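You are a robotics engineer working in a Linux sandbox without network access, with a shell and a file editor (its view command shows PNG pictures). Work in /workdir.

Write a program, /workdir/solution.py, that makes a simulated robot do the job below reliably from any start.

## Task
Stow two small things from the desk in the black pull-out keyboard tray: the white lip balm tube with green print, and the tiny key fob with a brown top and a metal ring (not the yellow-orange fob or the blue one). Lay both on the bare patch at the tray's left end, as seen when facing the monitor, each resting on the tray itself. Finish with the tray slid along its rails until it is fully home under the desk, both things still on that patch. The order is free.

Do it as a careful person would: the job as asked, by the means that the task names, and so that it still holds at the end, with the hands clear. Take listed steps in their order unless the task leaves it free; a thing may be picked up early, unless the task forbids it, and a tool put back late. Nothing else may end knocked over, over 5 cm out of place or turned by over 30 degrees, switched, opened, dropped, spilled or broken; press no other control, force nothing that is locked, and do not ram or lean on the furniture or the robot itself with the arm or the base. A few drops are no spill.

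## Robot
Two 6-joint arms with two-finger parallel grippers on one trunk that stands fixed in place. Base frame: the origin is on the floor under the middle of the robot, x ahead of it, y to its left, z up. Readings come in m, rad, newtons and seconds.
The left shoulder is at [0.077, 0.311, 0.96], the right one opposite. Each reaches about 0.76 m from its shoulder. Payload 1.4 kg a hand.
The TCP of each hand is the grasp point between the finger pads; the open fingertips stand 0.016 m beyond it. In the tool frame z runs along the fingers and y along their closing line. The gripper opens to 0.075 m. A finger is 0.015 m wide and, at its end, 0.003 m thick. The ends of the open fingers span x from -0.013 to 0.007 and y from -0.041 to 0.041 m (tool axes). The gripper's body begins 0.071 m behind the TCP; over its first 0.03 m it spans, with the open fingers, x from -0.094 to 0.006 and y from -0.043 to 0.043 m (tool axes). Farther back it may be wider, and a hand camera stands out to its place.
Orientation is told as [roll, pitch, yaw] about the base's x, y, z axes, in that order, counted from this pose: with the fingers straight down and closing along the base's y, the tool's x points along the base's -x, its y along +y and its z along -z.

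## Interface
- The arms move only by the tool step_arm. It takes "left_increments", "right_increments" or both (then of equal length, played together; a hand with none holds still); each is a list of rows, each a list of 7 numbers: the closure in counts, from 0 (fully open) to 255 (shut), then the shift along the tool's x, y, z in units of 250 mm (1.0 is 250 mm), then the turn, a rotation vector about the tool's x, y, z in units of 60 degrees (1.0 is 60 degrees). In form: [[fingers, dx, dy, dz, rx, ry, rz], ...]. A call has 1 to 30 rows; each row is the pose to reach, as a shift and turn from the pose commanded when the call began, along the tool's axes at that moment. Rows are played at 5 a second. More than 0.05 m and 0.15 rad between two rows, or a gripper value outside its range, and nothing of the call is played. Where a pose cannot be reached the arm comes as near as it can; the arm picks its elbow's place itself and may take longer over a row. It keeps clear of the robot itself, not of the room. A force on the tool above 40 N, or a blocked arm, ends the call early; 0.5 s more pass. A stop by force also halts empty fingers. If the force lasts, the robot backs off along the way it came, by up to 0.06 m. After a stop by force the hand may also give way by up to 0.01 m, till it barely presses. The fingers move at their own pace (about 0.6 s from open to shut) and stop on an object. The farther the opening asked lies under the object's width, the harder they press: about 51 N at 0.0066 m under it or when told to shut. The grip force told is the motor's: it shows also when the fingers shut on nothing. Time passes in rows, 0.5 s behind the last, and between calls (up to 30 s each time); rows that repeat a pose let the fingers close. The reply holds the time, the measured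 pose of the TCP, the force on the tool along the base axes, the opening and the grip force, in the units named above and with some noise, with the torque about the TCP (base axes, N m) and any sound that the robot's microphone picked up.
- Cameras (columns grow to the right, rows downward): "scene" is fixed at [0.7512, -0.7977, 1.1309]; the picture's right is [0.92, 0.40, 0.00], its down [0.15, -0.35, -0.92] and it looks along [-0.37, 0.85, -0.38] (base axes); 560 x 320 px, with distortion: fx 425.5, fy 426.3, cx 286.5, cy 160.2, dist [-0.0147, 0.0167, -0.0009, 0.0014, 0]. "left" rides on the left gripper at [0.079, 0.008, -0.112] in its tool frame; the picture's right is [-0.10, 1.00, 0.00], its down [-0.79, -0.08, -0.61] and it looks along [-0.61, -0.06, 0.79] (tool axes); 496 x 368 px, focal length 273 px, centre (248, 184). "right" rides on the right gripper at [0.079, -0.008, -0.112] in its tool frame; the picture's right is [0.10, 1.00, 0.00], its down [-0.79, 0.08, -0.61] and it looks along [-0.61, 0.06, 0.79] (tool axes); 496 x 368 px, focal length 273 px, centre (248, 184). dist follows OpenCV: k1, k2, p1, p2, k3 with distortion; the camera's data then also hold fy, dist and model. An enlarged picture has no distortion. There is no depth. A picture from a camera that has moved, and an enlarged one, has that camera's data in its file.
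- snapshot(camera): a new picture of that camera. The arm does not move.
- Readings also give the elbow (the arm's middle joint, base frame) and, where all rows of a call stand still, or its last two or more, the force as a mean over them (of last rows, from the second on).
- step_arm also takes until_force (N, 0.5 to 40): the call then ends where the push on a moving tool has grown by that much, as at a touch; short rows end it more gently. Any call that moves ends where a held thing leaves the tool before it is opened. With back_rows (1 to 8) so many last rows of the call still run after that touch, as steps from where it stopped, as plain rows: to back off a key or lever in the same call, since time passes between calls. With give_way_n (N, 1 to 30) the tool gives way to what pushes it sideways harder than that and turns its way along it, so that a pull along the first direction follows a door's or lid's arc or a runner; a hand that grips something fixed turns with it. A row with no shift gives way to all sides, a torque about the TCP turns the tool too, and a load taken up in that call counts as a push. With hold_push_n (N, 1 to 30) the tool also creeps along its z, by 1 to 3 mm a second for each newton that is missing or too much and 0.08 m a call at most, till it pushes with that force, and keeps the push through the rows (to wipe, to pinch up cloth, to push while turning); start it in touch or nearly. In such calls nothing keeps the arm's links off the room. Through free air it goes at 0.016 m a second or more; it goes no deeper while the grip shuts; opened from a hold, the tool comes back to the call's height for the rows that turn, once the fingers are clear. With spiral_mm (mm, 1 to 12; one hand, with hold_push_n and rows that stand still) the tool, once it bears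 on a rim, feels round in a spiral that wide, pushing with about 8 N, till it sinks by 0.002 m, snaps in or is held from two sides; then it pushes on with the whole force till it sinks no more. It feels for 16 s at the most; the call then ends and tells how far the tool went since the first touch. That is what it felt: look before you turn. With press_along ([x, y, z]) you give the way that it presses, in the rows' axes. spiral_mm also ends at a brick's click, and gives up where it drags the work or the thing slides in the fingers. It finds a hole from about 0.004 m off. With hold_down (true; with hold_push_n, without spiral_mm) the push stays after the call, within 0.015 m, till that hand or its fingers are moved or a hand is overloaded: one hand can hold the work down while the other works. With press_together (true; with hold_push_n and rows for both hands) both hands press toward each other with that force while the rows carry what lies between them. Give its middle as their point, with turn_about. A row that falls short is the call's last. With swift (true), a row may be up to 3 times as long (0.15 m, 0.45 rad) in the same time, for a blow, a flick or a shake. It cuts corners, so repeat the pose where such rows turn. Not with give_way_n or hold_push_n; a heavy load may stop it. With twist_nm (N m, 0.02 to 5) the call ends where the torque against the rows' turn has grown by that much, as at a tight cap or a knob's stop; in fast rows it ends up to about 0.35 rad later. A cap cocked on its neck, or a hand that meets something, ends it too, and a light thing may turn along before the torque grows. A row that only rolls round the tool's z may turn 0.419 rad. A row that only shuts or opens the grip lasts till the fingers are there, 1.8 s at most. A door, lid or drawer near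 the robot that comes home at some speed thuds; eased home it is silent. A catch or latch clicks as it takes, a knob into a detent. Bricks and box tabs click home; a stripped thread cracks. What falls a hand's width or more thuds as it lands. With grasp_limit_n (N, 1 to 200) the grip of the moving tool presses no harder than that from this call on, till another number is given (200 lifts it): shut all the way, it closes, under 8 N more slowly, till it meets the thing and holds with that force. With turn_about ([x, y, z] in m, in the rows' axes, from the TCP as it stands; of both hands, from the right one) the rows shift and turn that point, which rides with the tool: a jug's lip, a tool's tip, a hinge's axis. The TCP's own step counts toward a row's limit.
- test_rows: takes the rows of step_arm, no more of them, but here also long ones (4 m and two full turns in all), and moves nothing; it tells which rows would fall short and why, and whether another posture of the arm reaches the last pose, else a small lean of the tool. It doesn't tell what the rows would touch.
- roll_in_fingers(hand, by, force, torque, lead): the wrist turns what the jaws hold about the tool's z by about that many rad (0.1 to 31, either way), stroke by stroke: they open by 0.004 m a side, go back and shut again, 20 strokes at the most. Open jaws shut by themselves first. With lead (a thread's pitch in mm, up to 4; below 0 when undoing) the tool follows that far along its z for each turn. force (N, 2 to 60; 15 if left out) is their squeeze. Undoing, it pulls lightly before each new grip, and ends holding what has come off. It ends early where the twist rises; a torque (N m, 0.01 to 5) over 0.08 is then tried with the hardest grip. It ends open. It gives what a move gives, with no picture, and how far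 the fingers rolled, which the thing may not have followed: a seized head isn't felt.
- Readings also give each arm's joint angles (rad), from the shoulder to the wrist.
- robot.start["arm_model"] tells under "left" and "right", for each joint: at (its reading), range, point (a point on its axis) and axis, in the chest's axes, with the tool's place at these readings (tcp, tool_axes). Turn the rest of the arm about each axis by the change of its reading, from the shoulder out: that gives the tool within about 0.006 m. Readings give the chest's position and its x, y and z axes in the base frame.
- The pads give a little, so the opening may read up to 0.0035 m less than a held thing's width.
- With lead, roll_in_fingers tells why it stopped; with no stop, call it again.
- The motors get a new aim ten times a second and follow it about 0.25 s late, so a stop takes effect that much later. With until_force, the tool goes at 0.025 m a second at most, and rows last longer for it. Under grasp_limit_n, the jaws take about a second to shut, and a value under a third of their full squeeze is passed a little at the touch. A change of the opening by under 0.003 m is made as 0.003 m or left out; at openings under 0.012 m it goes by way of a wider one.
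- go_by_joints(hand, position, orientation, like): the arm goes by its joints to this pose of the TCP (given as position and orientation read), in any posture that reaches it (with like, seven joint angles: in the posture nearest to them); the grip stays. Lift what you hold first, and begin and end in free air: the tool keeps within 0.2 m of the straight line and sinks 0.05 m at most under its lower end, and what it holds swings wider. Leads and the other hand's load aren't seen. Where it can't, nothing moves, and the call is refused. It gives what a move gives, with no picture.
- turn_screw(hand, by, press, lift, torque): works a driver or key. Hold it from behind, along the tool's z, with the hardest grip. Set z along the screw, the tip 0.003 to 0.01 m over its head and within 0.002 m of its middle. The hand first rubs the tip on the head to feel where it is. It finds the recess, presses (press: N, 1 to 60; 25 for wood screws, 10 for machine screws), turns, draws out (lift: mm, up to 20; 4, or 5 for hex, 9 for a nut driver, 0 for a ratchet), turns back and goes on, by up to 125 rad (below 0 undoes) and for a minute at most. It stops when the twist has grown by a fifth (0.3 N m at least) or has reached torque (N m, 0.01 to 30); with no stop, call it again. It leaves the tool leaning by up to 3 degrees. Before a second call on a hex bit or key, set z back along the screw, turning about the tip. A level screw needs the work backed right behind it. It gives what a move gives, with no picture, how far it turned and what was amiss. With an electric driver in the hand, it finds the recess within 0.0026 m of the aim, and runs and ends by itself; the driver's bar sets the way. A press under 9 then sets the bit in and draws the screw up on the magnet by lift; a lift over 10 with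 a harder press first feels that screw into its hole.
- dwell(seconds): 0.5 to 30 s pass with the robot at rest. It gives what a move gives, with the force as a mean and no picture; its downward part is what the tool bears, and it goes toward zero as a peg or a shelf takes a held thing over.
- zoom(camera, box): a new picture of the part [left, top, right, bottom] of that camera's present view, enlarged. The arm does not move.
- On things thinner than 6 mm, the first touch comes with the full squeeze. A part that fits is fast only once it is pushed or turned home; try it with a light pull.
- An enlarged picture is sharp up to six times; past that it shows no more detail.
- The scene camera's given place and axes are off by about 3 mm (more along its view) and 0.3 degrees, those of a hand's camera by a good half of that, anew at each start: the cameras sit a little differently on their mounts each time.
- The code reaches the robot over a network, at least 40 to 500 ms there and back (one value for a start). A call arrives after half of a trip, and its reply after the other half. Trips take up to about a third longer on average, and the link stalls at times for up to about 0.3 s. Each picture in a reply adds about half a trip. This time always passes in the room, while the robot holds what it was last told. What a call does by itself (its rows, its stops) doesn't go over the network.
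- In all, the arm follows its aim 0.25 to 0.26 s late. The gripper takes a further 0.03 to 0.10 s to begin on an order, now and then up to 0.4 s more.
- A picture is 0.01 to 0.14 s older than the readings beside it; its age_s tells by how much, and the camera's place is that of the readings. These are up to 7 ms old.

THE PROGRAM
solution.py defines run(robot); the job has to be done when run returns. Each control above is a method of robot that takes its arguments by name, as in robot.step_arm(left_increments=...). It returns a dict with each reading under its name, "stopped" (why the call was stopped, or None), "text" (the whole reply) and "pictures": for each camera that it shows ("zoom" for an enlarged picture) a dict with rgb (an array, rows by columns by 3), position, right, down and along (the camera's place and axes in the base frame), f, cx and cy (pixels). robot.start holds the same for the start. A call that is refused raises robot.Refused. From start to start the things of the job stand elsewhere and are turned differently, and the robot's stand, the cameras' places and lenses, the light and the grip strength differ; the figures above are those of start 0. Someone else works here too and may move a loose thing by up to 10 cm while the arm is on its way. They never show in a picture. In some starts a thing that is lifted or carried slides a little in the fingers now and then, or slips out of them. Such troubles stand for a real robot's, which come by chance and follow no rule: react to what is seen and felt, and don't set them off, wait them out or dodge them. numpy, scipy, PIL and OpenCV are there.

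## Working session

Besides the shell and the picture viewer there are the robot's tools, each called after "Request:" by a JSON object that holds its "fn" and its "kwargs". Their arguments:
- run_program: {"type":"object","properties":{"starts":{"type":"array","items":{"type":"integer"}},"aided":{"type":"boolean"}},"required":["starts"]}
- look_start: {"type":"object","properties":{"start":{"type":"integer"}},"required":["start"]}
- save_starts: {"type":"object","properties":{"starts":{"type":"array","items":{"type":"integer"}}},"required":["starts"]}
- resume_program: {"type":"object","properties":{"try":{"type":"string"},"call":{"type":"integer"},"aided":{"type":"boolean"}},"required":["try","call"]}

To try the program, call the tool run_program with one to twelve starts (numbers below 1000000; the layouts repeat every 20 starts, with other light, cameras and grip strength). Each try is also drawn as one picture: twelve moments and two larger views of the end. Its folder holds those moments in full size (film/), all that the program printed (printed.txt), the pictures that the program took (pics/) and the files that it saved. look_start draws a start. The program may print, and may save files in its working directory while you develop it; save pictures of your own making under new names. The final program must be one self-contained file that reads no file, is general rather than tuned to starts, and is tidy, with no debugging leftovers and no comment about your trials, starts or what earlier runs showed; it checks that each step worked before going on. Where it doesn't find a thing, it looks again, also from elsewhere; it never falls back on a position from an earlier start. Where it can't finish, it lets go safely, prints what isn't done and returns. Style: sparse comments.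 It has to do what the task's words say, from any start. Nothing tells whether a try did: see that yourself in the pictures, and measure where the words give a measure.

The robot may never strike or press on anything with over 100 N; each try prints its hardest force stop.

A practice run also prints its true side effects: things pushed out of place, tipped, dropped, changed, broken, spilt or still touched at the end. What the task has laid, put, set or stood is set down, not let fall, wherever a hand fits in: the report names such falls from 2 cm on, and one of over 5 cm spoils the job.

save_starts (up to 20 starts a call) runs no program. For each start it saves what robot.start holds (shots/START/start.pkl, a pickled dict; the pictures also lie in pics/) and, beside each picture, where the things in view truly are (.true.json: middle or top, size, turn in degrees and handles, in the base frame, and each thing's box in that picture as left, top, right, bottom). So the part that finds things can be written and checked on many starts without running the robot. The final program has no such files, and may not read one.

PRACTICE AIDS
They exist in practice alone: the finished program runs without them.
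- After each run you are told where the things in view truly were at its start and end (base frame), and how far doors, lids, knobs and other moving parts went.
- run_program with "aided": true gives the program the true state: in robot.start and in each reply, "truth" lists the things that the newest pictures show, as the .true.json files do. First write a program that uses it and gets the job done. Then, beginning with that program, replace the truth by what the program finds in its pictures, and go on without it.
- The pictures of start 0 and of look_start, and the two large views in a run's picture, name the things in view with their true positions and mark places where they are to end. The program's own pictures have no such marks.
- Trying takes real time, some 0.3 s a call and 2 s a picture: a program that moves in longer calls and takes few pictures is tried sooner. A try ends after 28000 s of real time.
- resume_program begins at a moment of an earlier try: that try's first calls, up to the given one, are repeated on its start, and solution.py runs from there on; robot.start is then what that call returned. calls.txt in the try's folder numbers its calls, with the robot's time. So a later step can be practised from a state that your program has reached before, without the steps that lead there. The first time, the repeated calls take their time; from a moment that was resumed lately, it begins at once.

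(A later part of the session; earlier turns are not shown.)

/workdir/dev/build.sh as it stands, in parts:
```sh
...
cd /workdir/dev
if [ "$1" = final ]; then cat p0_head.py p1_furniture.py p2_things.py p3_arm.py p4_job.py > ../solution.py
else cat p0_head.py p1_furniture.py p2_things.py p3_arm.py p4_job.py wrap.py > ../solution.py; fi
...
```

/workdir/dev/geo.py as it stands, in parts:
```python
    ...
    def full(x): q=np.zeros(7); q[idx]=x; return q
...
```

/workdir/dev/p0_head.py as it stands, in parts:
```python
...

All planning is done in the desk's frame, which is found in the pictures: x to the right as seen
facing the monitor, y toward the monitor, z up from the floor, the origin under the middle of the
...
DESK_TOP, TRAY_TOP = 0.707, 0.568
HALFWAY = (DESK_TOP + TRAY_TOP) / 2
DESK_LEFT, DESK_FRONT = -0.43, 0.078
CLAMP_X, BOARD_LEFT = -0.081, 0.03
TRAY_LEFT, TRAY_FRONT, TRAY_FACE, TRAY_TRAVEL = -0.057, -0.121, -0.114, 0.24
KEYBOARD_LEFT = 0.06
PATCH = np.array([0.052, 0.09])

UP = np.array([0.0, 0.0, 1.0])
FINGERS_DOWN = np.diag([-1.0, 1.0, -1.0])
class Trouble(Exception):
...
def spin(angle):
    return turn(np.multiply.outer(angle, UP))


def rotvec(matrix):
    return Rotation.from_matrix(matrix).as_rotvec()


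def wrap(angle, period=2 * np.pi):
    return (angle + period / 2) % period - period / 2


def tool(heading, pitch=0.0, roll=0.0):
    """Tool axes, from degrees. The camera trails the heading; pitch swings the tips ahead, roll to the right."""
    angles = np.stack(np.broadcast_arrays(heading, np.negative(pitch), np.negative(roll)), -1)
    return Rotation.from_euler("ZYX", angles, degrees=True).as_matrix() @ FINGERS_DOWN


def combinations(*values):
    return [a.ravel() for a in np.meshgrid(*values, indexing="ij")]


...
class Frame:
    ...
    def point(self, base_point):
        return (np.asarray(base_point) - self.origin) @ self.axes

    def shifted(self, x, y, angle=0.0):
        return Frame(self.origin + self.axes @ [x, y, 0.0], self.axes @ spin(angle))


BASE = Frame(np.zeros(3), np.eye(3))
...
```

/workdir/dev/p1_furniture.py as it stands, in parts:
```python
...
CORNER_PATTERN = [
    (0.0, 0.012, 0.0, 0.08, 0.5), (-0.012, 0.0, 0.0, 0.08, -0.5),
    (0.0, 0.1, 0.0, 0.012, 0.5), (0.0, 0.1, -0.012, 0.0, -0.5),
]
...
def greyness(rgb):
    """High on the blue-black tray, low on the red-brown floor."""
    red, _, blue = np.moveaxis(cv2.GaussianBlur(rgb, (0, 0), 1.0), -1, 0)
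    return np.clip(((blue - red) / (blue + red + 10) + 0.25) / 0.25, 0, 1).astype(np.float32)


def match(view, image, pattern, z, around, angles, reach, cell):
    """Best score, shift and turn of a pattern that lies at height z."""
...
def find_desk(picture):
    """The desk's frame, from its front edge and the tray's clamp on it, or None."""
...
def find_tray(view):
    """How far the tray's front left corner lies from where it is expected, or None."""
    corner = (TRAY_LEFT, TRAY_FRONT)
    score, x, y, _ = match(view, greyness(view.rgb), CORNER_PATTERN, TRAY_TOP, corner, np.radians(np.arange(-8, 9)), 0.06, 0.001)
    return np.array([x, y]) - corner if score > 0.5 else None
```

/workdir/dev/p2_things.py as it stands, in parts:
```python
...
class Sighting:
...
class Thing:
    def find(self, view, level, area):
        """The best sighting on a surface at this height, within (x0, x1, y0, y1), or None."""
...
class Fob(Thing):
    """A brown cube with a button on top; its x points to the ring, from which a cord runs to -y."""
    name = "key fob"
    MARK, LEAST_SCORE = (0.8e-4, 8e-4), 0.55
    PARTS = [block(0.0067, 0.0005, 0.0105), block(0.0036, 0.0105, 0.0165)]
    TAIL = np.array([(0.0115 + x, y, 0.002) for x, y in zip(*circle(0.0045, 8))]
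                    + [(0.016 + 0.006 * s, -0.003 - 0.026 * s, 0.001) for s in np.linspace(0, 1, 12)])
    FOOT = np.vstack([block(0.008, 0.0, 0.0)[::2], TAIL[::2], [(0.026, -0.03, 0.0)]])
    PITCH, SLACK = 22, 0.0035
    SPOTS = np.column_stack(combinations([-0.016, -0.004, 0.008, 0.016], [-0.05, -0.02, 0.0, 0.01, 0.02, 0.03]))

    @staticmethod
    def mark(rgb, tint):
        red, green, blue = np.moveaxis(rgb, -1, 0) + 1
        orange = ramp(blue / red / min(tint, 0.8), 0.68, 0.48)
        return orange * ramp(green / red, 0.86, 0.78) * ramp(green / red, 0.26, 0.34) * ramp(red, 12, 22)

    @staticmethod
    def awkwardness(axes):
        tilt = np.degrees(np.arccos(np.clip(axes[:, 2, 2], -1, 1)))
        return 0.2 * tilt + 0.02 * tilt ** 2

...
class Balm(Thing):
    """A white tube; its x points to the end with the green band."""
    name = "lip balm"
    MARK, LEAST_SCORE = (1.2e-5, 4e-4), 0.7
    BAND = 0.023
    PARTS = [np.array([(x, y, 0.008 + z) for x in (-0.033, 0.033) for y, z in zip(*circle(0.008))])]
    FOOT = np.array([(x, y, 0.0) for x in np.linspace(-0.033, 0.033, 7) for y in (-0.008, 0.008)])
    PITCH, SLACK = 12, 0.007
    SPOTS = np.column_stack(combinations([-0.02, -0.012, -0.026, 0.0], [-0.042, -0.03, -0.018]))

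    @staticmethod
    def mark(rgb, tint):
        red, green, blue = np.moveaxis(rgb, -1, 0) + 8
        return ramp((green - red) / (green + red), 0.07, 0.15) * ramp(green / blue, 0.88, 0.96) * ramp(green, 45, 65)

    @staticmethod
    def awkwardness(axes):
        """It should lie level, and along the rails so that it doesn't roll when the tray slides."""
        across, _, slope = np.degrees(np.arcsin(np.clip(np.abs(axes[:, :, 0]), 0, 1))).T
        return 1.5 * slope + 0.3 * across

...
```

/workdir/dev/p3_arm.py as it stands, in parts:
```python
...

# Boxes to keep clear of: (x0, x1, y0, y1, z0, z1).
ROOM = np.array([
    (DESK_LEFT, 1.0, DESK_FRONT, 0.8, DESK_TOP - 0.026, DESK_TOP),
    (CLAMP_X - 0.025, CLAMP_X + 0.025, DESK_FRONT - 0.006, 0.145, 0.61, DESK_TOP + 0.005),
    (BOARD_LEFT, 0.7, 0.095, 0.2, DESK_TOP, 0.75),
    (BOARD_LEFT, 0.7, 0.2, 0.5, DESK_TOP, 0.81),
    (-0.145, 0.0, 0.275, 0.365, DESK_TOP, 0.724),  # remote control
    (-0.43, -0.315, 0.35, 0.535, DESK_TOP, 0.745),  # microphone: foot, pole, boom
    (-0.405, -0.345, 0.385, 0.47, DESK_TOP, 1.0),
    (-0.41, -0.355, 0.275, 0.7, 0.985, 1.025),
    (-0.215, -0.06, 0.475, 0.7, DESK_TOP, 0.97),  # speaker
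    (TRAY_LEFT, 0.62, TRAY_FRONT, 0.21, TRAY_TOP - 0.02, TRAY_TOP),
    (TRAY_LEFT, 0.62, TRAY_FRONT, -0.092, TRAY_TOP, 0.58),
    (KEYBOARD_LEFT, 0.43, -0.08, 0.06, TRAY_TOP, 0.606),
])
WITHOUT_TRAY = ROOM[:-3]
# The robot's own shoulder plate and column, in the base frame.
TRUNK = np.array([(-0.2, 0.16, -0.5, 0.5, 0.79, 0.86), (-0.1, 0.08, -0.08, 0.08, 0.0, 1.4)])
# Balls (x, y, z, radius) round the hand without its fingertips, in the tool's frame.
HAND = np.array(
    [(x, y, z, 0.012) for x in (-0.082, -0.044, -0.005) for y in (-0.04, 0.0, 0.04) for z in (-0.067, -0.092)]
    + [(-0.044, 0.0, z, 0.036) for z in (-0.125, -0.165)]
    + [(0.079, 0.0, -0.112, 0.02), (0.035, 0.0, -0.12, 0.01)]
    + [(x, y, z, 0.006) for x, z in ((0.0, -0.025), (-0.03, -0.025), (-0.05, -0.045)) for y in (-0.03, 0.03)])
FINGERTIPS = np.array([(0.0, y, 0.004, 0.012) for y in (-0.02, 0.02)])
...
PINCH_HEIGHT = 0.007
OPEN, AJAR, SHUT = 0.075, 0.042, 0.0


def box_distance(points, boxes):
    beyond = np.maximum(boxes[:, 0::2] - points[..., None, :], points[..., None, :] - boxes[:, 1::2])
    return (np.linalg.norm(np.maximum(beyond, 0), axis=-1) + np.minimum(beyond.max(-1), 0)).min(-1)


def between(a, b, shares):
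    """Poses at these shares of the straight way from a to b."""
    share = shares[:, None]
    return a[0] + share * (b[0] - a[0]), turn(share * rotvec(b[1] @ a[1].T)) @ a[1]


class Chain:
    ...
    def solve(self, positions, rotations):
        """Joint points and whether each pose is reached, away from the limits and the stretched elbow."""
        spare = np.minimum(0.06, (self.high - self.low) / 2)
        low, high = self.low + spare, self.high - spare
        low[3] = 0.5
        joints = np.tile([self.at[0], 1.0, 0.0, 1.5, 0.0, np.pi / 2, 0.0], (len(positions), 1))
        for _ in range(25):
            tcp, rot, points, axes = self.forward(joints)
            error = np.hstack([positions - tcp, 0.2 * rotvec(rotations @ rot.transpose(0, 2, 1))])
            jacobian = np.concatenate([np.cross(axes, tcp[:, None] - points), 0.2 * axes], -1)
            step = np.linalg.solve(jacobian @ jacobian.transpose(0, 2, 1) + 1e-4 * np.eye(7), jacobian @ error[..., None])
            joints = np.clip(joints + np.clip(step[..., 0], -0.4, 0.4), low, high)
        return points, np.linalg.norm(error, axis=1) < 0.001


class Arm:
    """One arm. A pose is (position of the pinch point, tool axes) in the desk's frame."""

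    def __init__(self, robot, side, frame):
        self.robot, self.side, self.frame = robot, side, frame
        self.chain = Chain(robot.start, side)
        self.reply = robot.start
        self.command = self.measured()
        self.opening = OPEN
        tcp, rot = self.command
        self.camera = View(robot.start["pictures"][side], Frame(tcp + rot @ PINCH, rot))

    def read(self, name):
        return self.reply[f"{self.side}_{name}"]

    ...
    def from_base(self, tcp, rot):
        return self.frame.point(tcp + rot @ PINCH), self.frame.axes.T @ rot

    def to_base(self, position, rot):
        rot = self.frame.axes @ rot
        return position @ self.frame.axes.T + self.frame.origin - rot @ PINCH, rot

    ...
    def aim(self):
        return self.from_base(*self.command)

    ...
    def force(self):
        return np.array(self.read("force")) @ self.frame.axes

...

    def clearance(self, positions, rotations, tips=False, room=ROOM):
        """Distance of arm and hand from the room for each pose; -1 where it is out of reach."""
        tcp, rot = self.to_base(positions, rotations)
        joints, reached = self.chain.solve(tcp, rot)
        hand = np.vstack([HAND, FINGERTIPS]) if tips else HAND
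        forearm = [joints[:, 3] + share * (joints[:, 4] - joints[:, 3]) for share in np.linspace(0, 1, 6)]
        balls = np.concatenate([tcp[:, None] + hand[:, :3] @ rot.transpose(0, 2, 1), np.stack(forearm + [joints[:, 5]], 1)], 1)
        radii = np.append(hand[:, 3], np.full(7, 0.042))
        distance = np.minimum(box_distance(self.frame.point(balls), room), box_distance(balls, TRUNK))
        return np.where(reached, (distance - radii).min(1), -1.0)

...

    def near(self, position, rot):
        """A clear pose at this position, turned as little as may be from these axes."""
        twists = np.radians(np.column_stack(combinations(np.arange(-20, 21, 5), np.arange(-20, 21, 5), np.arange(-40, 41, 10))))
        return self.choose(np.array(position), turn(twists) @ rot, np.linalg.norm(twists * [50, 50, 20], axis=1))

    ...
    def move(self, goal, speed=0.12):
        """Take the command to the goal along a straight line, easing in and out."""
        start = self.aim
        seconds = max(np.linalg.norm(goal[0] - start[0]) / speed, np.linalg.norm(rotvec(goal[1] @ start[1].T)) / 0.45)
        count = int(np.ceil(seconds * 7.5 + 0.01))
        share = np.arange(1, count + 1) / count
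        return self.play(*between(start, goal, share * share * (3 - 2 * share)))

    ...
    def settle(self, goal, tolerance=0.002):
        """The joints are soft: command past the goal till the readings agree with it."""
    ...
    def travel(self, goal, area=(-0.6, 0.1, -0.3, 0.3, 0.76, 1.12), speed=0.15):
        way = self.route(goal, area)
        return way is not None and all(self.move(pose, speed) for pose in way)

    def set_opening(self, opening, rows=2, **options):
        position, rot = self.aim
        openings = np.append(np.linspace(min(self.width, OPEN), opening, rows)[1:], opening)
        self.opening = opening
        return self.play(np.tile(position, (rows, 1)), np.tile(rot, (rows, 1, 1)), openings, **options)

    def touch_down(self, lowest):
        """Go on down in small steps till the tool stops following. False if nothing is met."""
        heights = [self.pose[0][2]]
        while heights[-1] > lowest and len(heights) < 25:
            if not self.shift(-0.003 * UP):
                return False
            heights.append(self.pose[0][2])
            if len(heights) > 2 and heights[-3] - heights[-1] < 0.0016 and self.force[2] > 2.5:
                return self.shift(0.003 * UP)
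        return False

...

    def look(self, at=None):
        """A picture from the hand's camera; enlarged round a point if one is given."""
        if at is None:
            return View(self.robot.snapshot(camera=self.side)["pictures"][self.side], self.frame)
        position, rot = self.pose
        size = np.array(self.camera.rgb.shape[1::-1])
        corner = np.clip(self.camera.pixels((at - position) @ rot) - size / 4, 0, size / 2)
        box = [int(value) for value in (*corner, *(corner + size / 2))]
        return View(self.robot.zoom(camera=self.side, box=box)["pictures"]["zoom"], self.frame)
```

View /workdir/v/m.png

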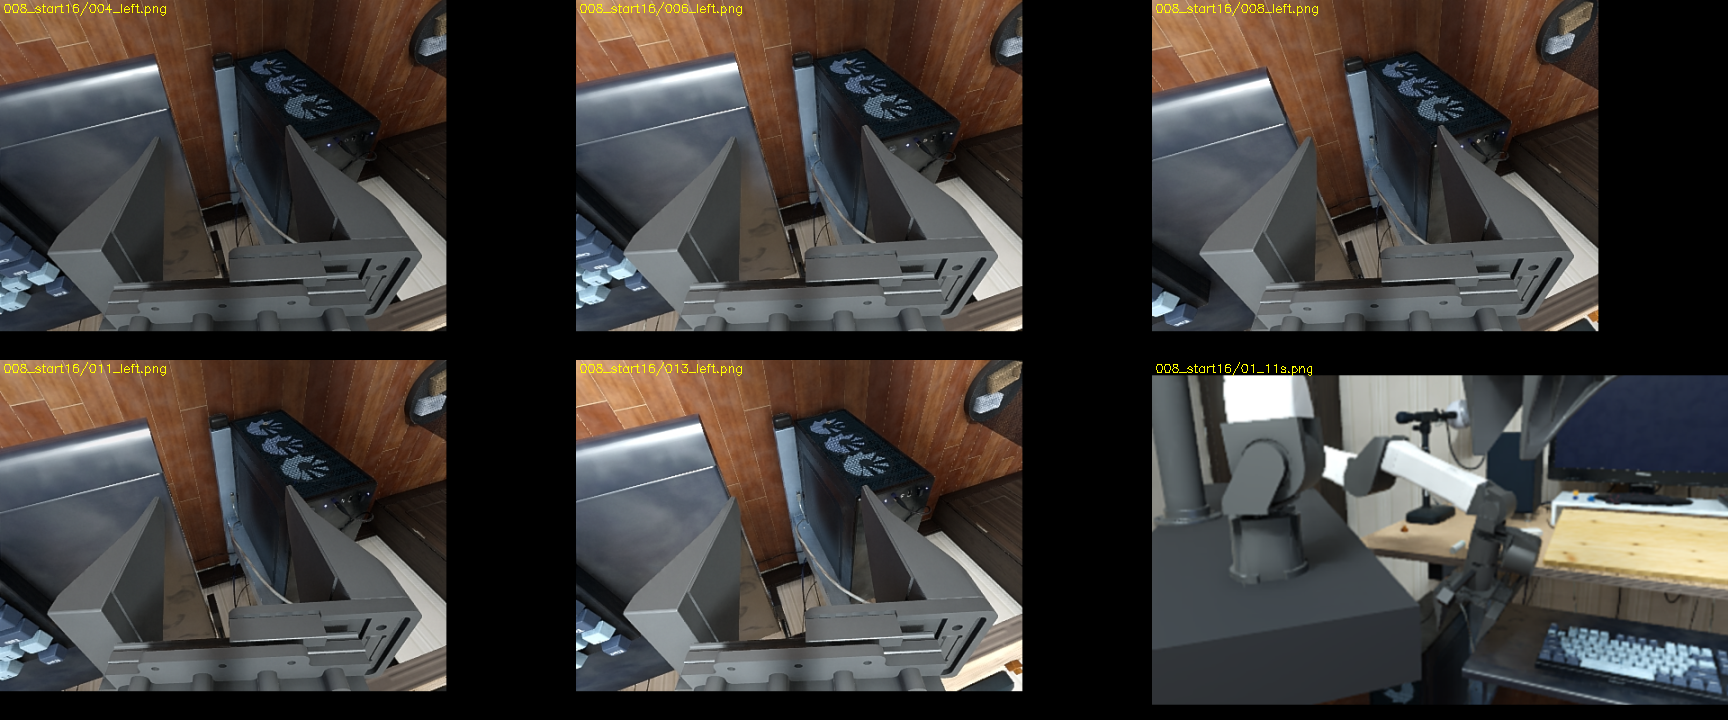

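```bash
cd /workdir/dev; python - <<'E'
s=open('p3_arm.py').read()
a=s.index('# Boxes to keep clear of'); b=s.index("# The robot's own shoulder")
s=s[:a]+'''# Boxes to keep clear of: (x0, x1, y0, y1, z0, z1).
DESK = np.array([
    (DESK_LEFT, 1.0, DESK_FRONT, 0.8, DESK_TOP - 0.026, DESK_TOP),
    (CLAMP_X - 0.025, CLAMP_X + 0.025, DESK_FRONT - 0.006, 0.145, 0.61, DESK_TOP + 0.005),
    (BOARD_LEFT, 0.7, 0.095, 0.2, DESK_TOP, 0.75),
    (BOARD_LEFT, 0.7, 0.2, 0.5, DESK_TOP, 0.81),
])
TRAY = np.array([
    (TRAY_LEFT, 0.62, TRAY_FRONT, 0.21, TRAY_TOP - 0.02, TRAY_TOP),
    (TRAY_LEFT, 0.62, TRAY_FRONT, -0.092, TRAY_TOP, 0.575),
    (KEYBOARD_LEFT, 0.43, -0.08, 0.06, TRAY_TOP, 0.606),
])
CLUTTER = np.array([
    (-0.145, 0.0, 0.275, 0.365, DESK_TOP, 0.724),  # remote control
    (-0.44, -0.305, 0.34, 0.545, DESK_TOP, 0.745),  # microphone, with a margin: foot, pole, boom
    (-0.42, -0.33, 0.37, 0.485, DESK_TOP, 1.0),
    (-0.425, -0.34, 0.26, 0.7, 0.975, 1.035),
    (-0.215, -0.06, 0.475, 0.7, DESK_TOP, 0.97),  # speaker
])
'''+s[b:]
s=s.replace('''OPEN, AJAR, SHUT = 0.075, 0.042, 0.0
''','''OPEN, AJAR, SHUT = 0.075, 0.042, 0.0
# The readings can't be trusted with the elbow straighter than this (rad).
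LEAST_BEND = 0.7
''')
s=s.replace('''        """Joint points and whether each pose is reached, away from the limits and the stretched elbow."""
        spare = np.minimum(0.06, (self.high - self.low) / 2)
        low, high = self.low + spare, self.high - spare
        low[3] = 0.5
''','''        """Joint points, the elbow's bend, and whether each pose is reached away from the limits."""
        spare = np.minimum(0.06, (self.high - self.low) / 2)
        low, high = self.low + spare, self.high - spare
        low[3] = LEAST_BEND
''').replace("return points, np.linalg.norm(error, axis=1) < 0.001","return points, joints[:, 3], np.linalg.norm(error, axis=1) < 0.001")
s=s.replace('''    def __init__(self, robot, side, frame):
        self.robot, self.side, self.frame = robot, side, frame
''','''    def __init__(self, robot, side):
        self.robot, self.side = robot, side
        self.frame, self.room = BASE, np.vstack([DESK, TRAY, CLUTTER])
''')
a=s.index('    def clearance('); b=s.index('    def near(')
s=s[:a]+'''    def clearance(self, positions, rotations, tips=False, stretch=False):
        """Distance of arm and hand from the room for each pose, or of the elbow from its limit; -1 out of reach."""
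        tcp, rot = self.to_base(positions, rotations)
        joints, bend, reached = self.chain.solve(tcp, rot)
        hand = np.vstack([HAND, FINGERTIPS]) if tips else HAND
        forearm = [joints[:, 3] + share * (joints[:, 4] - joints[:, 3]) for share in np.linspace(0, 1, 6)]
        balls = np.concatenate([tcp[:, None] + hand[:, :3] @ rot.transpose(0, 2, 1), np.stack(forearm + [joints[:, 5]], 1)], 1)
        radii = np.append(hand[:, 3], np.full(7, 0.042))
        distance = (np.minimum(box_distance(self.frame.point(balls), self.room), box_distance(balls, TRUNK)) - radii).min(1)
        if stretch:
            distance = np.minimum(distance, 0.13 * (bend - LEAST_BEND))
        return np.where(reached, distance, -1.0)

    def choose(self, positions, rotations, cost, retreats=()):
        """The cheapest pose that is clear, also when drawn (up, back) from there. A millimetre of room is worth 1."""
        positions = np.broadcast_to(positions, (len(cost), 3))
        order = np.argsort(cost)
        best, pose = np.inf, None
        for first in range(0, len(order), 400):
            batch = order[first:first + 400]
            if cost[batch[0]] >= best:
                break
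            room = self.clearance(positions[batch], rotations[batch], stretch=True)
            for retreat in retreats:
                free = (room > 0.006) & (cost[batch] + 1000 * np.maximum(0.03 - room, 0) < best)
                if free.any():
                    away = drawn((positions[batch[free]], rotations[batch[free]]), *retreat)
                    room[free] = np.minimum(room[free], self.clearance(*away, tips=True))
            total = np.where(room > 0.006, cost[batch] + 1000 * np.maximum(0.03 - room, 0), np.inf)
            if total.min() < best:
                best, index = total.min(), batch[total.argmin()]
                pose = positions[index], rotations[index]
        return pose

'''+s[b:]
s=s.replace('''def between(a, b, shares):''','''def drawn(pose, up, back=0.0):
    """The pose raised, and drawn back along the fingers."""
    position, rot = pose
    return position + up * UP - back * rot[..., 2], rot


def between(a, b, shares):''')
s=s.replace("np.arange(-20, 21, 5), np.arange(-20, 21, 5), np.arange(-40, 41, 10)","np.arange(-28, 29, 4), np.arange(-28, 29, 4), np.arange(-40, 41, 10)")
a=s.index('    def touch_down('); b=s.index('    def look(')
s=s[:a]+'''    def lift(self, height):
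        position, rot = self.aim
        return self.move((np.append(position[:2], self.pose[0][2] + height + 0.008), rot), 0.08)

    def touch_down(self, lowest):
        """Go down in small steps till the tool stops following. Returns the height felt under the tips, or None."""
        heights, pushes = [self.pose[0][2]], [self.force[2]]
        while heights[-1] > lowest and len(heights) < 40:
            if not self.shift(-0.003 * UP):
                return None
            heights.append(self.pose[0][2])
            pushes.append(self.force[2])
            stalled = len(heights) > 3 and heights[-4] - heights[-1] < 0.0025
            if stalled and pushes[-1] > 3.5 and self.aim[0][2] < heights[-1] - 0.009:
                self.shift(0.005 * UP)
                position, rot = self.pose
                return position[2] - PINCH_HEIGHT - abs(rot[2, 1]) * self.width / 2
        return None

'''+s[b:]
open('p3_arm.py','w').write(s)

s=open('p0_head.py').read()
s=s.replace("TRAY_LEFT, TRAY_FRONT, TRAY_FACE, TRAY_TRAVEL = -0.057, -0.121, -0.114, 0.24","TRAY_LEFT, TRAY_FRONT, TRAY_TRAVEL = -0.058, -0.118, 0.24")
s=s.replace("UP = np.array([0.0, 0.0, 1.0])","AHEAD, UP = np.array([0.0, 1.0, 0.0]), np.array([0.0, 0.0, 1.0])")
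open('p0_head.py','w').write(s)
s=open('p1_furniture.py').read()
s=s.replace('''    corner = (TRAY_LEFT, TRAY_FRONT)
    score, x, y, _ = match(view, greyness(view.rgb), CORNER_PATTERN, TRAY_TOP, corner, np.radians(np.arange(-8, 9)), 0.06, 0.001)
    return np.array([x, y]) - corner if score > 0.5 else None''','''    corner = (TRAY_LEFT - 0.002, TRAY_FRONT - 0.009)  # the hand droops, so it sees the corner a little nearer
    score, x, y, _ = match(view, greyness(view.rgb), CORNER_PATTERN, TRAY_TOP, corner, np.radians(np.arange(-10, 11)), 0.07, 0.001)
    return np.array([x, y]) - corner if score > 0.6 else None''')
open('p1_furniture.py','w').write(s)
s=open('p2_things.py').read()
s=s.replace("SPOTS = np.column_stack(combinations([-0.016, -0.004, 0.008, 0.016], [-0.05, -0.02, 0.0, 0.01, 0.02, 0.03]))","SPOTS = np.column_stack(combinations([-0.016, -0.004, 0.008], [-0.05, -0.02, 0.0, 0.01, 0.02, 0.03, 0.04]))")
s=s.replace("SPOTS = np.column_stack(combinations([-0.02, -0.012, -0.026, 0.0], [-0.042, -0.03, -0.018]))","SPOTS = np.column_stack(combinations([-0.018, -0.024, -0.01, 0.0], [-0.04, -0.03, -0.018]))")
s=s.replace("PITCH, SLACK = 22, 0.0035","PITCH, SLACK, SLEWS = 22, 0.0035, [-30, -15, 0, 15, 30]").replace("PITCH, SLACK = 12, 0.007","PITCH, SLACK, SLEWS = 12, 0.007, [-15, 0, 15]")
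open('p2_things.py','w').write(s)
E
cat > p4_job.py <<'E'
# ---------------------------------------------------------------- the job

DESK_AREA = (DESK_LEFT - 0.05, 0.07, DESK_FRONT - 0.035, 0.48)
TRAY_AREA = (TRAY_LEFT - 0.03, 0.2, TRAY_FRONT - 0.03, 0.16)
DESK_LOOKOUTS = [(-0.2, 0.04, 0.85), (-0.3, 0.1, 0.85), (-0.1, 0.13, 0.85), (-0.22, 0.2, 0.83), (-0.33, 0.02, 0.83)]
TRAY_LOOKOUTS = [(-0.03, -0.11, 0.635), (-0.04, -0.13, 0.68), (0.0, -0.06, 0.68)]
LOW_OVER_DESK = (DESK_LEFT + 0.04, -0.02, DESK_FRONT + 0.03, 0.3, DESK_TOP + 0.06, DESK_TOP + 0.09)
BEFORE_TRAY = (-0.05, 0.3, -0.35, -0.05, 0.7, 1.0)
HIGH_HOVER, LOW_HOVER = (0.04, 0.05), (0.032, 0.012)
CARRY_HEIGHT = DESK_TOP + 0.053
GRIP_FORCE = 20


def gaps(points, others):
    """Least distance, seen from above, from each set of points to the others."""
    return np.linalg.norm(points[..., None, :2] - others[:, :2], axis=-1).min((-1, -2))


def finger_marks(positions, rotations):
    tips = np.array([(x, side * (AJAR / 2 + 0.003), 0.0) for x in (-0.008, 0.006) for side in (-1, 1)])
    return positions[..., None, :] + tips @ rotations.transpose(0, 2, 1)


def patch_margin(points):
    return (PATCH - np.abs(points[..., :2])).min((-1, -2))


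def bearing(axes):
    return np.arctan2(axes[..., 1, 0], axes[..., 0, 0])


class Job:
    def __init__(self, robot):
        self.robot = robot
        self.left, self.right = Arm(robot, "left"), Arm(robot, "right")
        self.things = [Fob(), Balm()]
        self.seen = {}
        self.lost = {}  # where a thing was last known to be
        self.laid = {}  # for a thing set down in the tray: the pose to see it from, and the height felt there
        self.tray_level = TRAY_TOP + 0.005
        self.holding = False

    def do(self):
        self.locate_desk()
        self.locate_tray()
        for _ in range(10):
            if self.unstowed():
                self.stow(self.unstowed()[0])
        if self.unstowed():
            raise Trouble("too many tries")
        if not self.left.travel((np.array([-0.27, 0.02, 0.88]), tool(70, 10))):
            raise Trouble("the left hand couldn't make room")
        self.close_tray()

    def unstowed(self):
        def stowed(thing):
            seen = self.seen.get(thing)
            if not (thing in self.laid and seen and seen.in_tray):
                return False
            foot = seen.place(thing.FOOT)
            crowded = thing is list(self.laid)[-1] and gaps(foot, self.neighbour(thing, True)) < 0.004
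            return patch_margin(foot) > 0.002 and not crowded

        return [thing for thing in self.things if not stowed(thing)]

    def neighbour(self, thing, in_tray):
        """The other thing's footprint, if it lies on this surface."""
        other = next(t for t in self.things if t is not thing)
        seen = self.seen.get(other)
        return seen.place(other.FOOT) if seen and seen.in_tray == in_tray else np.full((1, 3), 9.0)

    # ------------------------------------------------------------ looking

    def locate_desk(self):
        frame = find_desk(self.robot.start["pictures"]["scene"])
        for camera in ("scene", "right", "left"):
            if frame is None:
                (self.left if camera == "left" else self.right).shift(0.05 * UP)
                frame = find_desk(self.robot.snapshot(camera=camera)["pictures"][camera])
        if frame is None:
            raise Trouble("the desk wasn't found")
        self.left.frame = self.right.frame = frame
        if not self.right.travel(self.right.from_base(np.array([0.25, -0.4, 0.98]), FINGERS_DOWN)):
            raise Trouble("the right hand couldn't make room")

    def look_from(self, place, heading, pitch):
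        pose = self.left.near(place, tool(heading, pitch))
        return self.left.look() if pose and self.left.travel(pose) else None

    def locate_tray(self):
        """The left arm reads wrongly at the end of its reach: tie its frame to the tray as its own camera sees it."""
        arm, total = self.left, np.zeros(2)
        for place in [TRAY_LOOKOUTS[i] for i in (0, 0, 1, 0, 1)]:
            view = self.look_from(place, 90, 5)
            shift = view and find_tray(view)
            if shift is not None:
                total += shift
                arm.frame = arm.frame.shifted(*shift)
                arm.room = np.vstack([DESK, TRAY, CLUTTER - np.repeat([*total, 0.0], 2)])
                if np.linalg.norm(shift) < 0.02:
                    return
        raise Trouble("the tray wasn't found")

    def spot(self, thing, view):
        found = [thing.find(view, DESK_TOP, DESK_AREA), thing.find(view, self.tray_level, TRAY_AREA)] if view else []
        seen = max(filter(None, found), key=lambda seen: seen.score, default=None)
        return seen and self.note(thing, seen)

    def note(self, thing, seen):
        """Keep a sighting. Where it hardly shows which way the fob points, an earlier one may tell."""
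        old = self.seen.get(thing)
        if old and old.sureness > seen.sureness < 0.08 and np.linalg.norm(old.xy - seen.xy) < 0.04:
            seen.angle, seen.sureness = old.angle + wrap(seen.angle - old.angle, np.pi / 2), old.sureness
        self.seen[thing] = seen
        return seen

    def forget(self, thing):
        if thing in self.seen:
            self.lost[thing] = self.seen.pop(thing).middle

    def glance(self, thing):
        return self.spot(thing, self.left.look(self.seen[thing].middle)) or self.spot(thing, self.left.look())

    def search(self, thing):
        lookouts = [(place, 70, 15) for place in DESK_LOOKOUTS] + [(place, 90, 5) for place in TRAY_LOOKOUTS]
        if thing in self.lost:
            lookouts.sort(key=lambda lookout: np.linalg.norm(lookout[0] - self.lost[thing] - [-0.02, -0.08, 0.12]))
        for lookout in lookouts + [(place, heading - 50, pitch) for place, heading, pitch in lookouts]:
            view = self.look_from(*lookout)
            for other in self.things:
                if other not in self.seen:
                    self.spot(other, view)
            if thing in self.seen:
                return self.seen[thing]
        raise Trouble(f"the {thing.name} wasn't found")

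    def check(self, thing):
        """Look where a thing that was set down lies now."""
        viewpoint, self.tray_level = self.laid[thing]
        if not (thing in self.seen and self.left.travel(viewpoint) and self.glance(thing)):
            self.forget(thing)
            self.search(thing)

    # ------------------------------------------------------------ picking up

    def plan_grasp(self, thing, seen):
        flips, slews, pitches, rolls = combinations([0, 180], thing.SLEWS, np.arange(-8, 45, 4), np.arange(-20, 21, 5))
        rotations = tool(np.degrees(seen.angle) + flips + slews, pitches, rolls)
        crowding = np.maximum(0.008 - gaps(finger_marks(seen.middle, rotations), self.neighbour(thing, seen.in_tray)), 0)
        turning = np.linalg.norm(rotvec(rotations @ self.left.pose[1].T), axis=1)
        cost = (0.5 * np.abs(pitches - thing.PITCH) + 0.8 * np.abs(rolls) + 0.05 * rolls ** 2 + 0.7 * np.abs(slews)
                + 4 * turning + 1000 * crowding)
        way_out = (0.17, 0.0) if seen.in_tray else (0.05, 0.0)
        return self.left.choose(seen.middle, rotations, cost, [LOW_HOVER, HIGH_HOVER, way_out])

    def hover(self, thing, seen):
        """Bring the fingers just over the thing, looking anew at each stage. Returns where it lies."""
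        stage = HIGH_HOVER
        for _ in range(7):
            grasp = self.plan_grasp(thing, seen)
            if not grasp or not self.left.travel(drawn(grasp, *stage)):
                return None
            before, seen = seen, self.glance(thing)
            if not seen:
                return None
            moved = np.linalg.norm(seen.xy - before.xy)
            if stage is LOW_HOVER and moved < 0.02 and abs(wrap(seen.angle - before.angle, np.pi)) < 0.3:
                return seen
            stage = LOW_HOVER if moved < 0.05 else HIGH_HOVER
        return None

    def straddle(self, thing, seen):
        """Set the fingertips down on either side of the thing. Returns where it lies."""
        arm = self.left
        grasp = self.plan_grasp(thing, seen)
        if not grasp or not arm.move(drawn(grasp, 0.032)):
            return None
        position, rot = drawn(grasp, 0.022)
        for _ in range(4):
            level = arm.settle((position, rot)) and arm.touch_down(seen.level - 0.012)
            if not level:
                return None
            pinch = arm.pose[0]
            found = thing.find(arm.look(pinch), level, pinch[[0, 0, 1, 1]] + [-0.06, 0.06, -0.06, 0.06])
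            if not found:
                return None
            self.note(thing, found)
            along, across, _ = np.abs((found.middle - pinch) @ spin(bearing(rot)))
            if along < thing.SLACK and across < 0.006:
                return found
            if across > 0.015:
                return None
            position = np.append(found.xy, pinch[2] + 0.008)
            arm.lift(0.012)
        return None

    def grips(self):
        return 0.009 < self.left.width < 0.023

    def pick(self, thing):
        """Returns the thing's axes in the tool's frame and how far its middle lies along its x from the pinch, or None."""
        arm = self.left
        if arm.opening != AJAR:
            arm.set_opening(AJAR)
        seen = self.hover(thing, self.seen.get(thing) or self.search(thing))
        seen = seen and self.straddle(thing, seen)
        if not seen:
            return None
        pinch, rot = arm.pose
        axes = spin(seen.angle + wrap(bearing(rot) - seen.angle, np.pi / 2))  # the jaws turn it square
        self.laid.pop(thing, None)
        arm.set_opening(SHUT, grasp_limit_n=GRIP_FORCE)
        self.holding = self.grips()
        return (rot.T @ axes, (seen.middle - pinch) @ axes[:, 0]) if self.holding else None

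    # ------------------------------------------------------------ setting down

    def plan_place(self, thing, held, offset):
        headings, pitches, rolls, spots = combinations(
            np.arange(-30, 121, 10), np.arange(0, 49, 4), np.arange(-12, 29, 4), np.arange(len(thing.SPOTS)))
        rotations = tool(headings, pitches, rolls)
        axes = rotations @ held
        foot = (thing.FOOT + [offset, 0.0, 0.0]) @ spin(bearing(axes)).transpose(0, 2, 1)
        middles = (foot.min(1) + foot.max(1))[:, :2] / 2
        positions = np.column_stack([thing.SPOTS[spots] - middles, np.full(len(foot), TRAY_TOP + PINCH_HEIGHT)])
        foot = foot + positions[:, None]
        there = self.neighbour(thing, True)
        to_come = [Sighting(*t.SPOTS[0], np.pi / 2, TRAY_TOP, 0.0).place(t.FOOT) for t in self.unstowed() if t is not thing]
        gap = np.minimum(gaps(foot, np.vstack([there] + to_come)), gaps(finger_marks(positions, rotations), there) + 0.004)
        margin = patch_margin(foot)
        cost = (thing.awkwardness(axes) + 0.4 * np.abs(rolls)
                + 900 * np.maximum(0.022 - gap, 0) + 600 * np.maximum(0.024 - margin, 0)
                + 4000 * np.maximum(0.012 - np.minimum(gap, margin), 0))
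        return self.left.choose(positions, rotations, cost, [(up, 0.0) for up in (0.05, 0.08, 0.11, 0.17)])

    def carry(self, place):
        """Stay low over the desk, and never over the floor beside the tray."""
        arm = self.left
        position, rot = arm.pose
        if position[2] > HALFWAY:
            if not (arm.lift(CARRY_HEIGHT - position[2]) and self.grips()):
                return False
            edge = arm.near((-0.015, DESK_FRONT + 0.03, CARRY_HEIGHT + 0.012), place[1])
            if not (edge and arm.travel(edge, LOW_OVER_DESK) and arm.move((np.append(place[0][:2], CARRY_HEIGHT), place[1]))):
                return False
        elif not (arm.lift(0.035) and arm.move(drawn(place, 0.06))):
            return False
        return arm.move(drawn(place, 0.045)) and arm.settle(drawn(place, 0.034), 0.003) and self.grips()

    def let_go(self):
        """Set down what is held, part the fingers slowly and lift them straight up."""
        arm = self.left
        position, rot = arm.pose
        if self.holding and self.grips():
            level = DESK_TOP if position[1] > DESK_FRONT and position[2] > HALFWAY else TRAY_TOP
            arm.move((np.append(position[:2], min(position[2], level + 0.04)), rot), 0.06)
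            arm.touch_down(level - 0.012)
        self.holding = False
        if arm.opening < AJAR:
            arm.set_opening(AJAR, rows=6)
        arm.lift(0.045)

    def stow(self, thing):
        held = self.pick(thing)
        place = held and self.plan_place(thing, *held)
        level = place and self.carry(place) and self.left.touch_down(TRAY_TOP - 0.012)
        if level and self.grips():
            self.holding = False
            self.let_go()
            self.seen[thing] = Sighting(*place[0][:2], bearing(place[1] @ held[0]), level, 0.0, 0.08)
            self.laid[thing] = self.left.aim, level
            for laid in reversed(self.laid):
                self.check(laid)
        else:
            self.forget(thing)
            if held:
                self.lost[thing] = self.left.pose[0]
            self.let_go()

    # ------------------------------------------------------------ the tray

    def plan_push(self):
        """The pose of the shut fingers for each y on the way; they level out to pass under the desk."""
        def pose(x, first, last, y):
            share = np.clip((y - TRAY_FRONT) / (TRAY_TRAVEL - 0.02), 0, 1)
            return np.stack(np.broadcast_arrays(x, y, TRAY_TOP), -1), tool(90, first + share * (last - first))

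        options = combinations(np.arange(0.02, 0.21, 0.02), [40, 48, 56], np.arange(69, 88, 3))
        ys = np.linspace(TRAY_FRONT - 0.05, TRAY_FRONT + TRAY_TRAVEL + 0.02, 8)
        room = np.min([self.right.clearance(*pose(*options, y), stretch=True) for y in ys], 0)
        best = np.argmax(np.minimum(room, 0.035) - 0.02 * np.abs(options[0] - 0.08) - 1e-4 * np.abs(options[1] - 48))
        if room[best] < 0.008:
            raise Trouble("the tray is out of reach")
        return lambda y: pose(*(values[best] for values in options), y)

    def feel_tray(self):
        """The height of the tray's thin front edge as the right arm reads it, felt beside the keyboard."""
        arm = self.right
        spot = arm.near((0.025, TRAY_FRONT + 0.02, TRAY_TOP + 0.045), tool(90, 45))
        if not (spot and arm.travel(drawn(spot, 0.06), BEFORE_TRAY) and arm.move(spot) and arm.settle(spot, 0.003)):
            raise Trouble("the right hand didn't get to the tray")
        level = arm.touch_down(TRAY_TOP - 0.005) or TRAY_TOP
        arm.lift(0.03)
        return np.clip(level, TRAY_TOP + 0.002, TRAY_TOP + 0.03) - 0.008

    def push(self, pose, y, height):
        """Push on from y till the tray stands still. False if the fingers slide off its edge first."""
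        arm = self.right
        places, step = [y], 0.006
        while len(places) < 90 and y < self.home + 0.04:
            position, aimed = arm.pose[0], arm.aim[0]
            lag = max(aimed[1] - position[1], 0.0)
            if lag > 0.008 and not self.touched:
                self.home, self.touched = np.clip(y + TRAY_TRAVEL + 0.004, self.home - 0.03, self.home + 0.03), True
            # The soft arm gives way downward under the push: aim higher by a share of the lag.
            rise = 0.65 * lag + 0.6 * (height - position[2]) - 0.002
            went = arm.move((np.array([aimed[0], aimed[1] + step, height + rise]), pose(y + step)[1]), 1.3 * step)
            y = arm.pose[0][1]
            places.append(y)
            if abs(arm.pose[0][2] - height) > 0.012:
                return False
            if not went or len(places) > 4 and y - places[-4] < 0.0015 and self.slid:
                return y > self.home - 0.015
            self.slid |= lag > 0.008 and y - places[-2] > step / 2
            sliding = self.slid and y - places[-2] > step / 2 or y > self.home - TRAY_TRAVEL + 0.04 and lag < 0.008
            step = 0.004 if y > self.home - 0.025 else 0.02 if sliding and y < self.home - 0.05 else 0.007
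        return False
E
grep -n "" p4_job.py | tail -1
```

```text
327:        return False
```

```bash
cd /workdir; ls -la . dev runs 2>/dev/null; wc -l dev/p*.py dev/wrap.py; cat dev/build.sh
```

```text
.:
total 68
drwxr-xr-x  9 agent agent  4096 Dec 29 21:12 .
drwxr-xr-x 22 root  root   4096 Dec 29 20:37 ..
drwxr-xr-x  2 agent agent  4096 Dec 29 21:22 __pycache__
drwxr-xr-x  2 agent agent  4096 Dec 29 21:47 dev
drwxr-xr-x  2 agent agent  4096 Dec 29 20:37 pics
drwxr-xr-x 15 agent agent  4096 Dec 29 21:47 runs
drwxr-xr-x 42 agent agent  4096 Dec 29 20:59 shots
-rw-r--r--  1 agent agent 30660 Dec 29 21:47 solution.py
drwxr-xr-x  3 agent agent  4096 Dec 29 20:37 start0
drwxr-xr-x  2 agent agent  4096 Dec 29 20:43 v

dev:
total 116
drwxr-xr-x 2 agent agent  4096 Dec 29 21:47 .
drwxr-xr-x 9 agent agent  4096 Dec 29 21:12 ..
-rw-r--r-- 1 agent agent  2427 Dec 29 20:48 base.py
-rwxr-xr-x 1 agent agent   293 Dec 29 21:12 build.sh
-rw-r--r-- 1 agent agent  1370 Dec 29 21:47 carryerr.py
-rw-r--r-- 1 agent agent  1253 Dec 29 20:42 e1.py
-rw-r--r-- 1 agent agent  2325 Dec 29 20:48 e2.py
-rw-r--r-- 1 agent agent  1945 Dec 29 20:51 e3.py
-rw-r--r-- 1 agent agent  1188 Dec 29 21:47 e4.py
-rw-r--r-- 1 agent agent  2134 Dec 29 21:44 evalfind.py
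-rw-r--r-- 1 agent agent  2498 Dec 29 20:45 geo.py
-rw-r--r-- 1 agent agent   397 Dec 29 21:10 lib.py
-rw-r--r-- 1 agent agent   606 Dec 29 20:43 mont.py
-rw-r--r-- 1 agent agent  3453 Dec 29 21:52 p0_head.py
-rw-r--r-- 1 agent agent  3464 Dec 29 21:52 p1_furniture.py
-rw-r--r-- 1 agent agent  8641 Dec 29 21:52 p2_things.py
-rw-r--r-- 1 agent agent 14817 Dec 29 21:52 p3_arm.py
-rw-r--r-- 1 agent agent 16157 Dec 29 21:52 p4_job.py
-rw-r--r-- 1 agent agent  1358 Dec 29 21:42 showfob.py
-rw-r--r-- 1 agent agent  4569 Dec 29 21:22 wrap.py

runs:
total 60
drwxr-xr-x 15 agent agent 4096 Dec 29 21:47 .
drwxr-xr-x  9 agent agent 4096 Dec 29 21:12 ..
drwxr-xr-x  4 agent agent 4096 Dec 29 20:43 002_start4
drwxr-xr-x  4 agent agent 4096 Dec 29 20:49 003_start14
drwxr-xr-x  4 agent agent 4096 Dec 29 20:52 004_start4
drwxr-xr-x  4 agent agent 4096 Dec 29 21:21 006_start4
drwxr-xr-x  4 agent agent 4096 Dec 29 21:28 007_start0
drwxr-xr-x  4 agent agent 4096 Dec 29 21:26 007_start1
drwxr-xr-x  4 agent agent 4096 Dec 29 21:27 007_start11
drwxr-xr-x  4 agent agent 4096 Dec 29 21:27 007_start16
drwxr-xr-x  4 agent agent 4096 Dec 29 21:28 007_start19
drwxr-xr-x  4 agent agent 4096 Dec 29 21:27 007_start2
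drwxr-xr-x  4 agent agent 4096 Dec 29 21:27 007_start3
drwxr-xr-x  4 agent agent 4096 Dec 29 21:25 007_start5
drwxr-xr-x  4 agent agent 4096 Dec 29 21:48 008_start16
  102 dev/p0_head.py
   68 dev/p1_furniture.py
  187 dev/p2_things.py
  291 dev/p3_arm.py
  327 dev/p4_job.py
   92 dev/wrap.py
 1067 total
#!/bin/bash
cd /workdir/dev
if [ "$1" = final ]; then cat p0_head.py p1_furniture.py p2_things.py p3_arm.py p4_job.py > ../solution.py
else cat p0_head.py p1_furniture.py p2_things.py p3_arm.py p4_job.py wrap.py > ../solution.py; fi
python -m py_compile ../solution.py && wc -l ../solution.py
```

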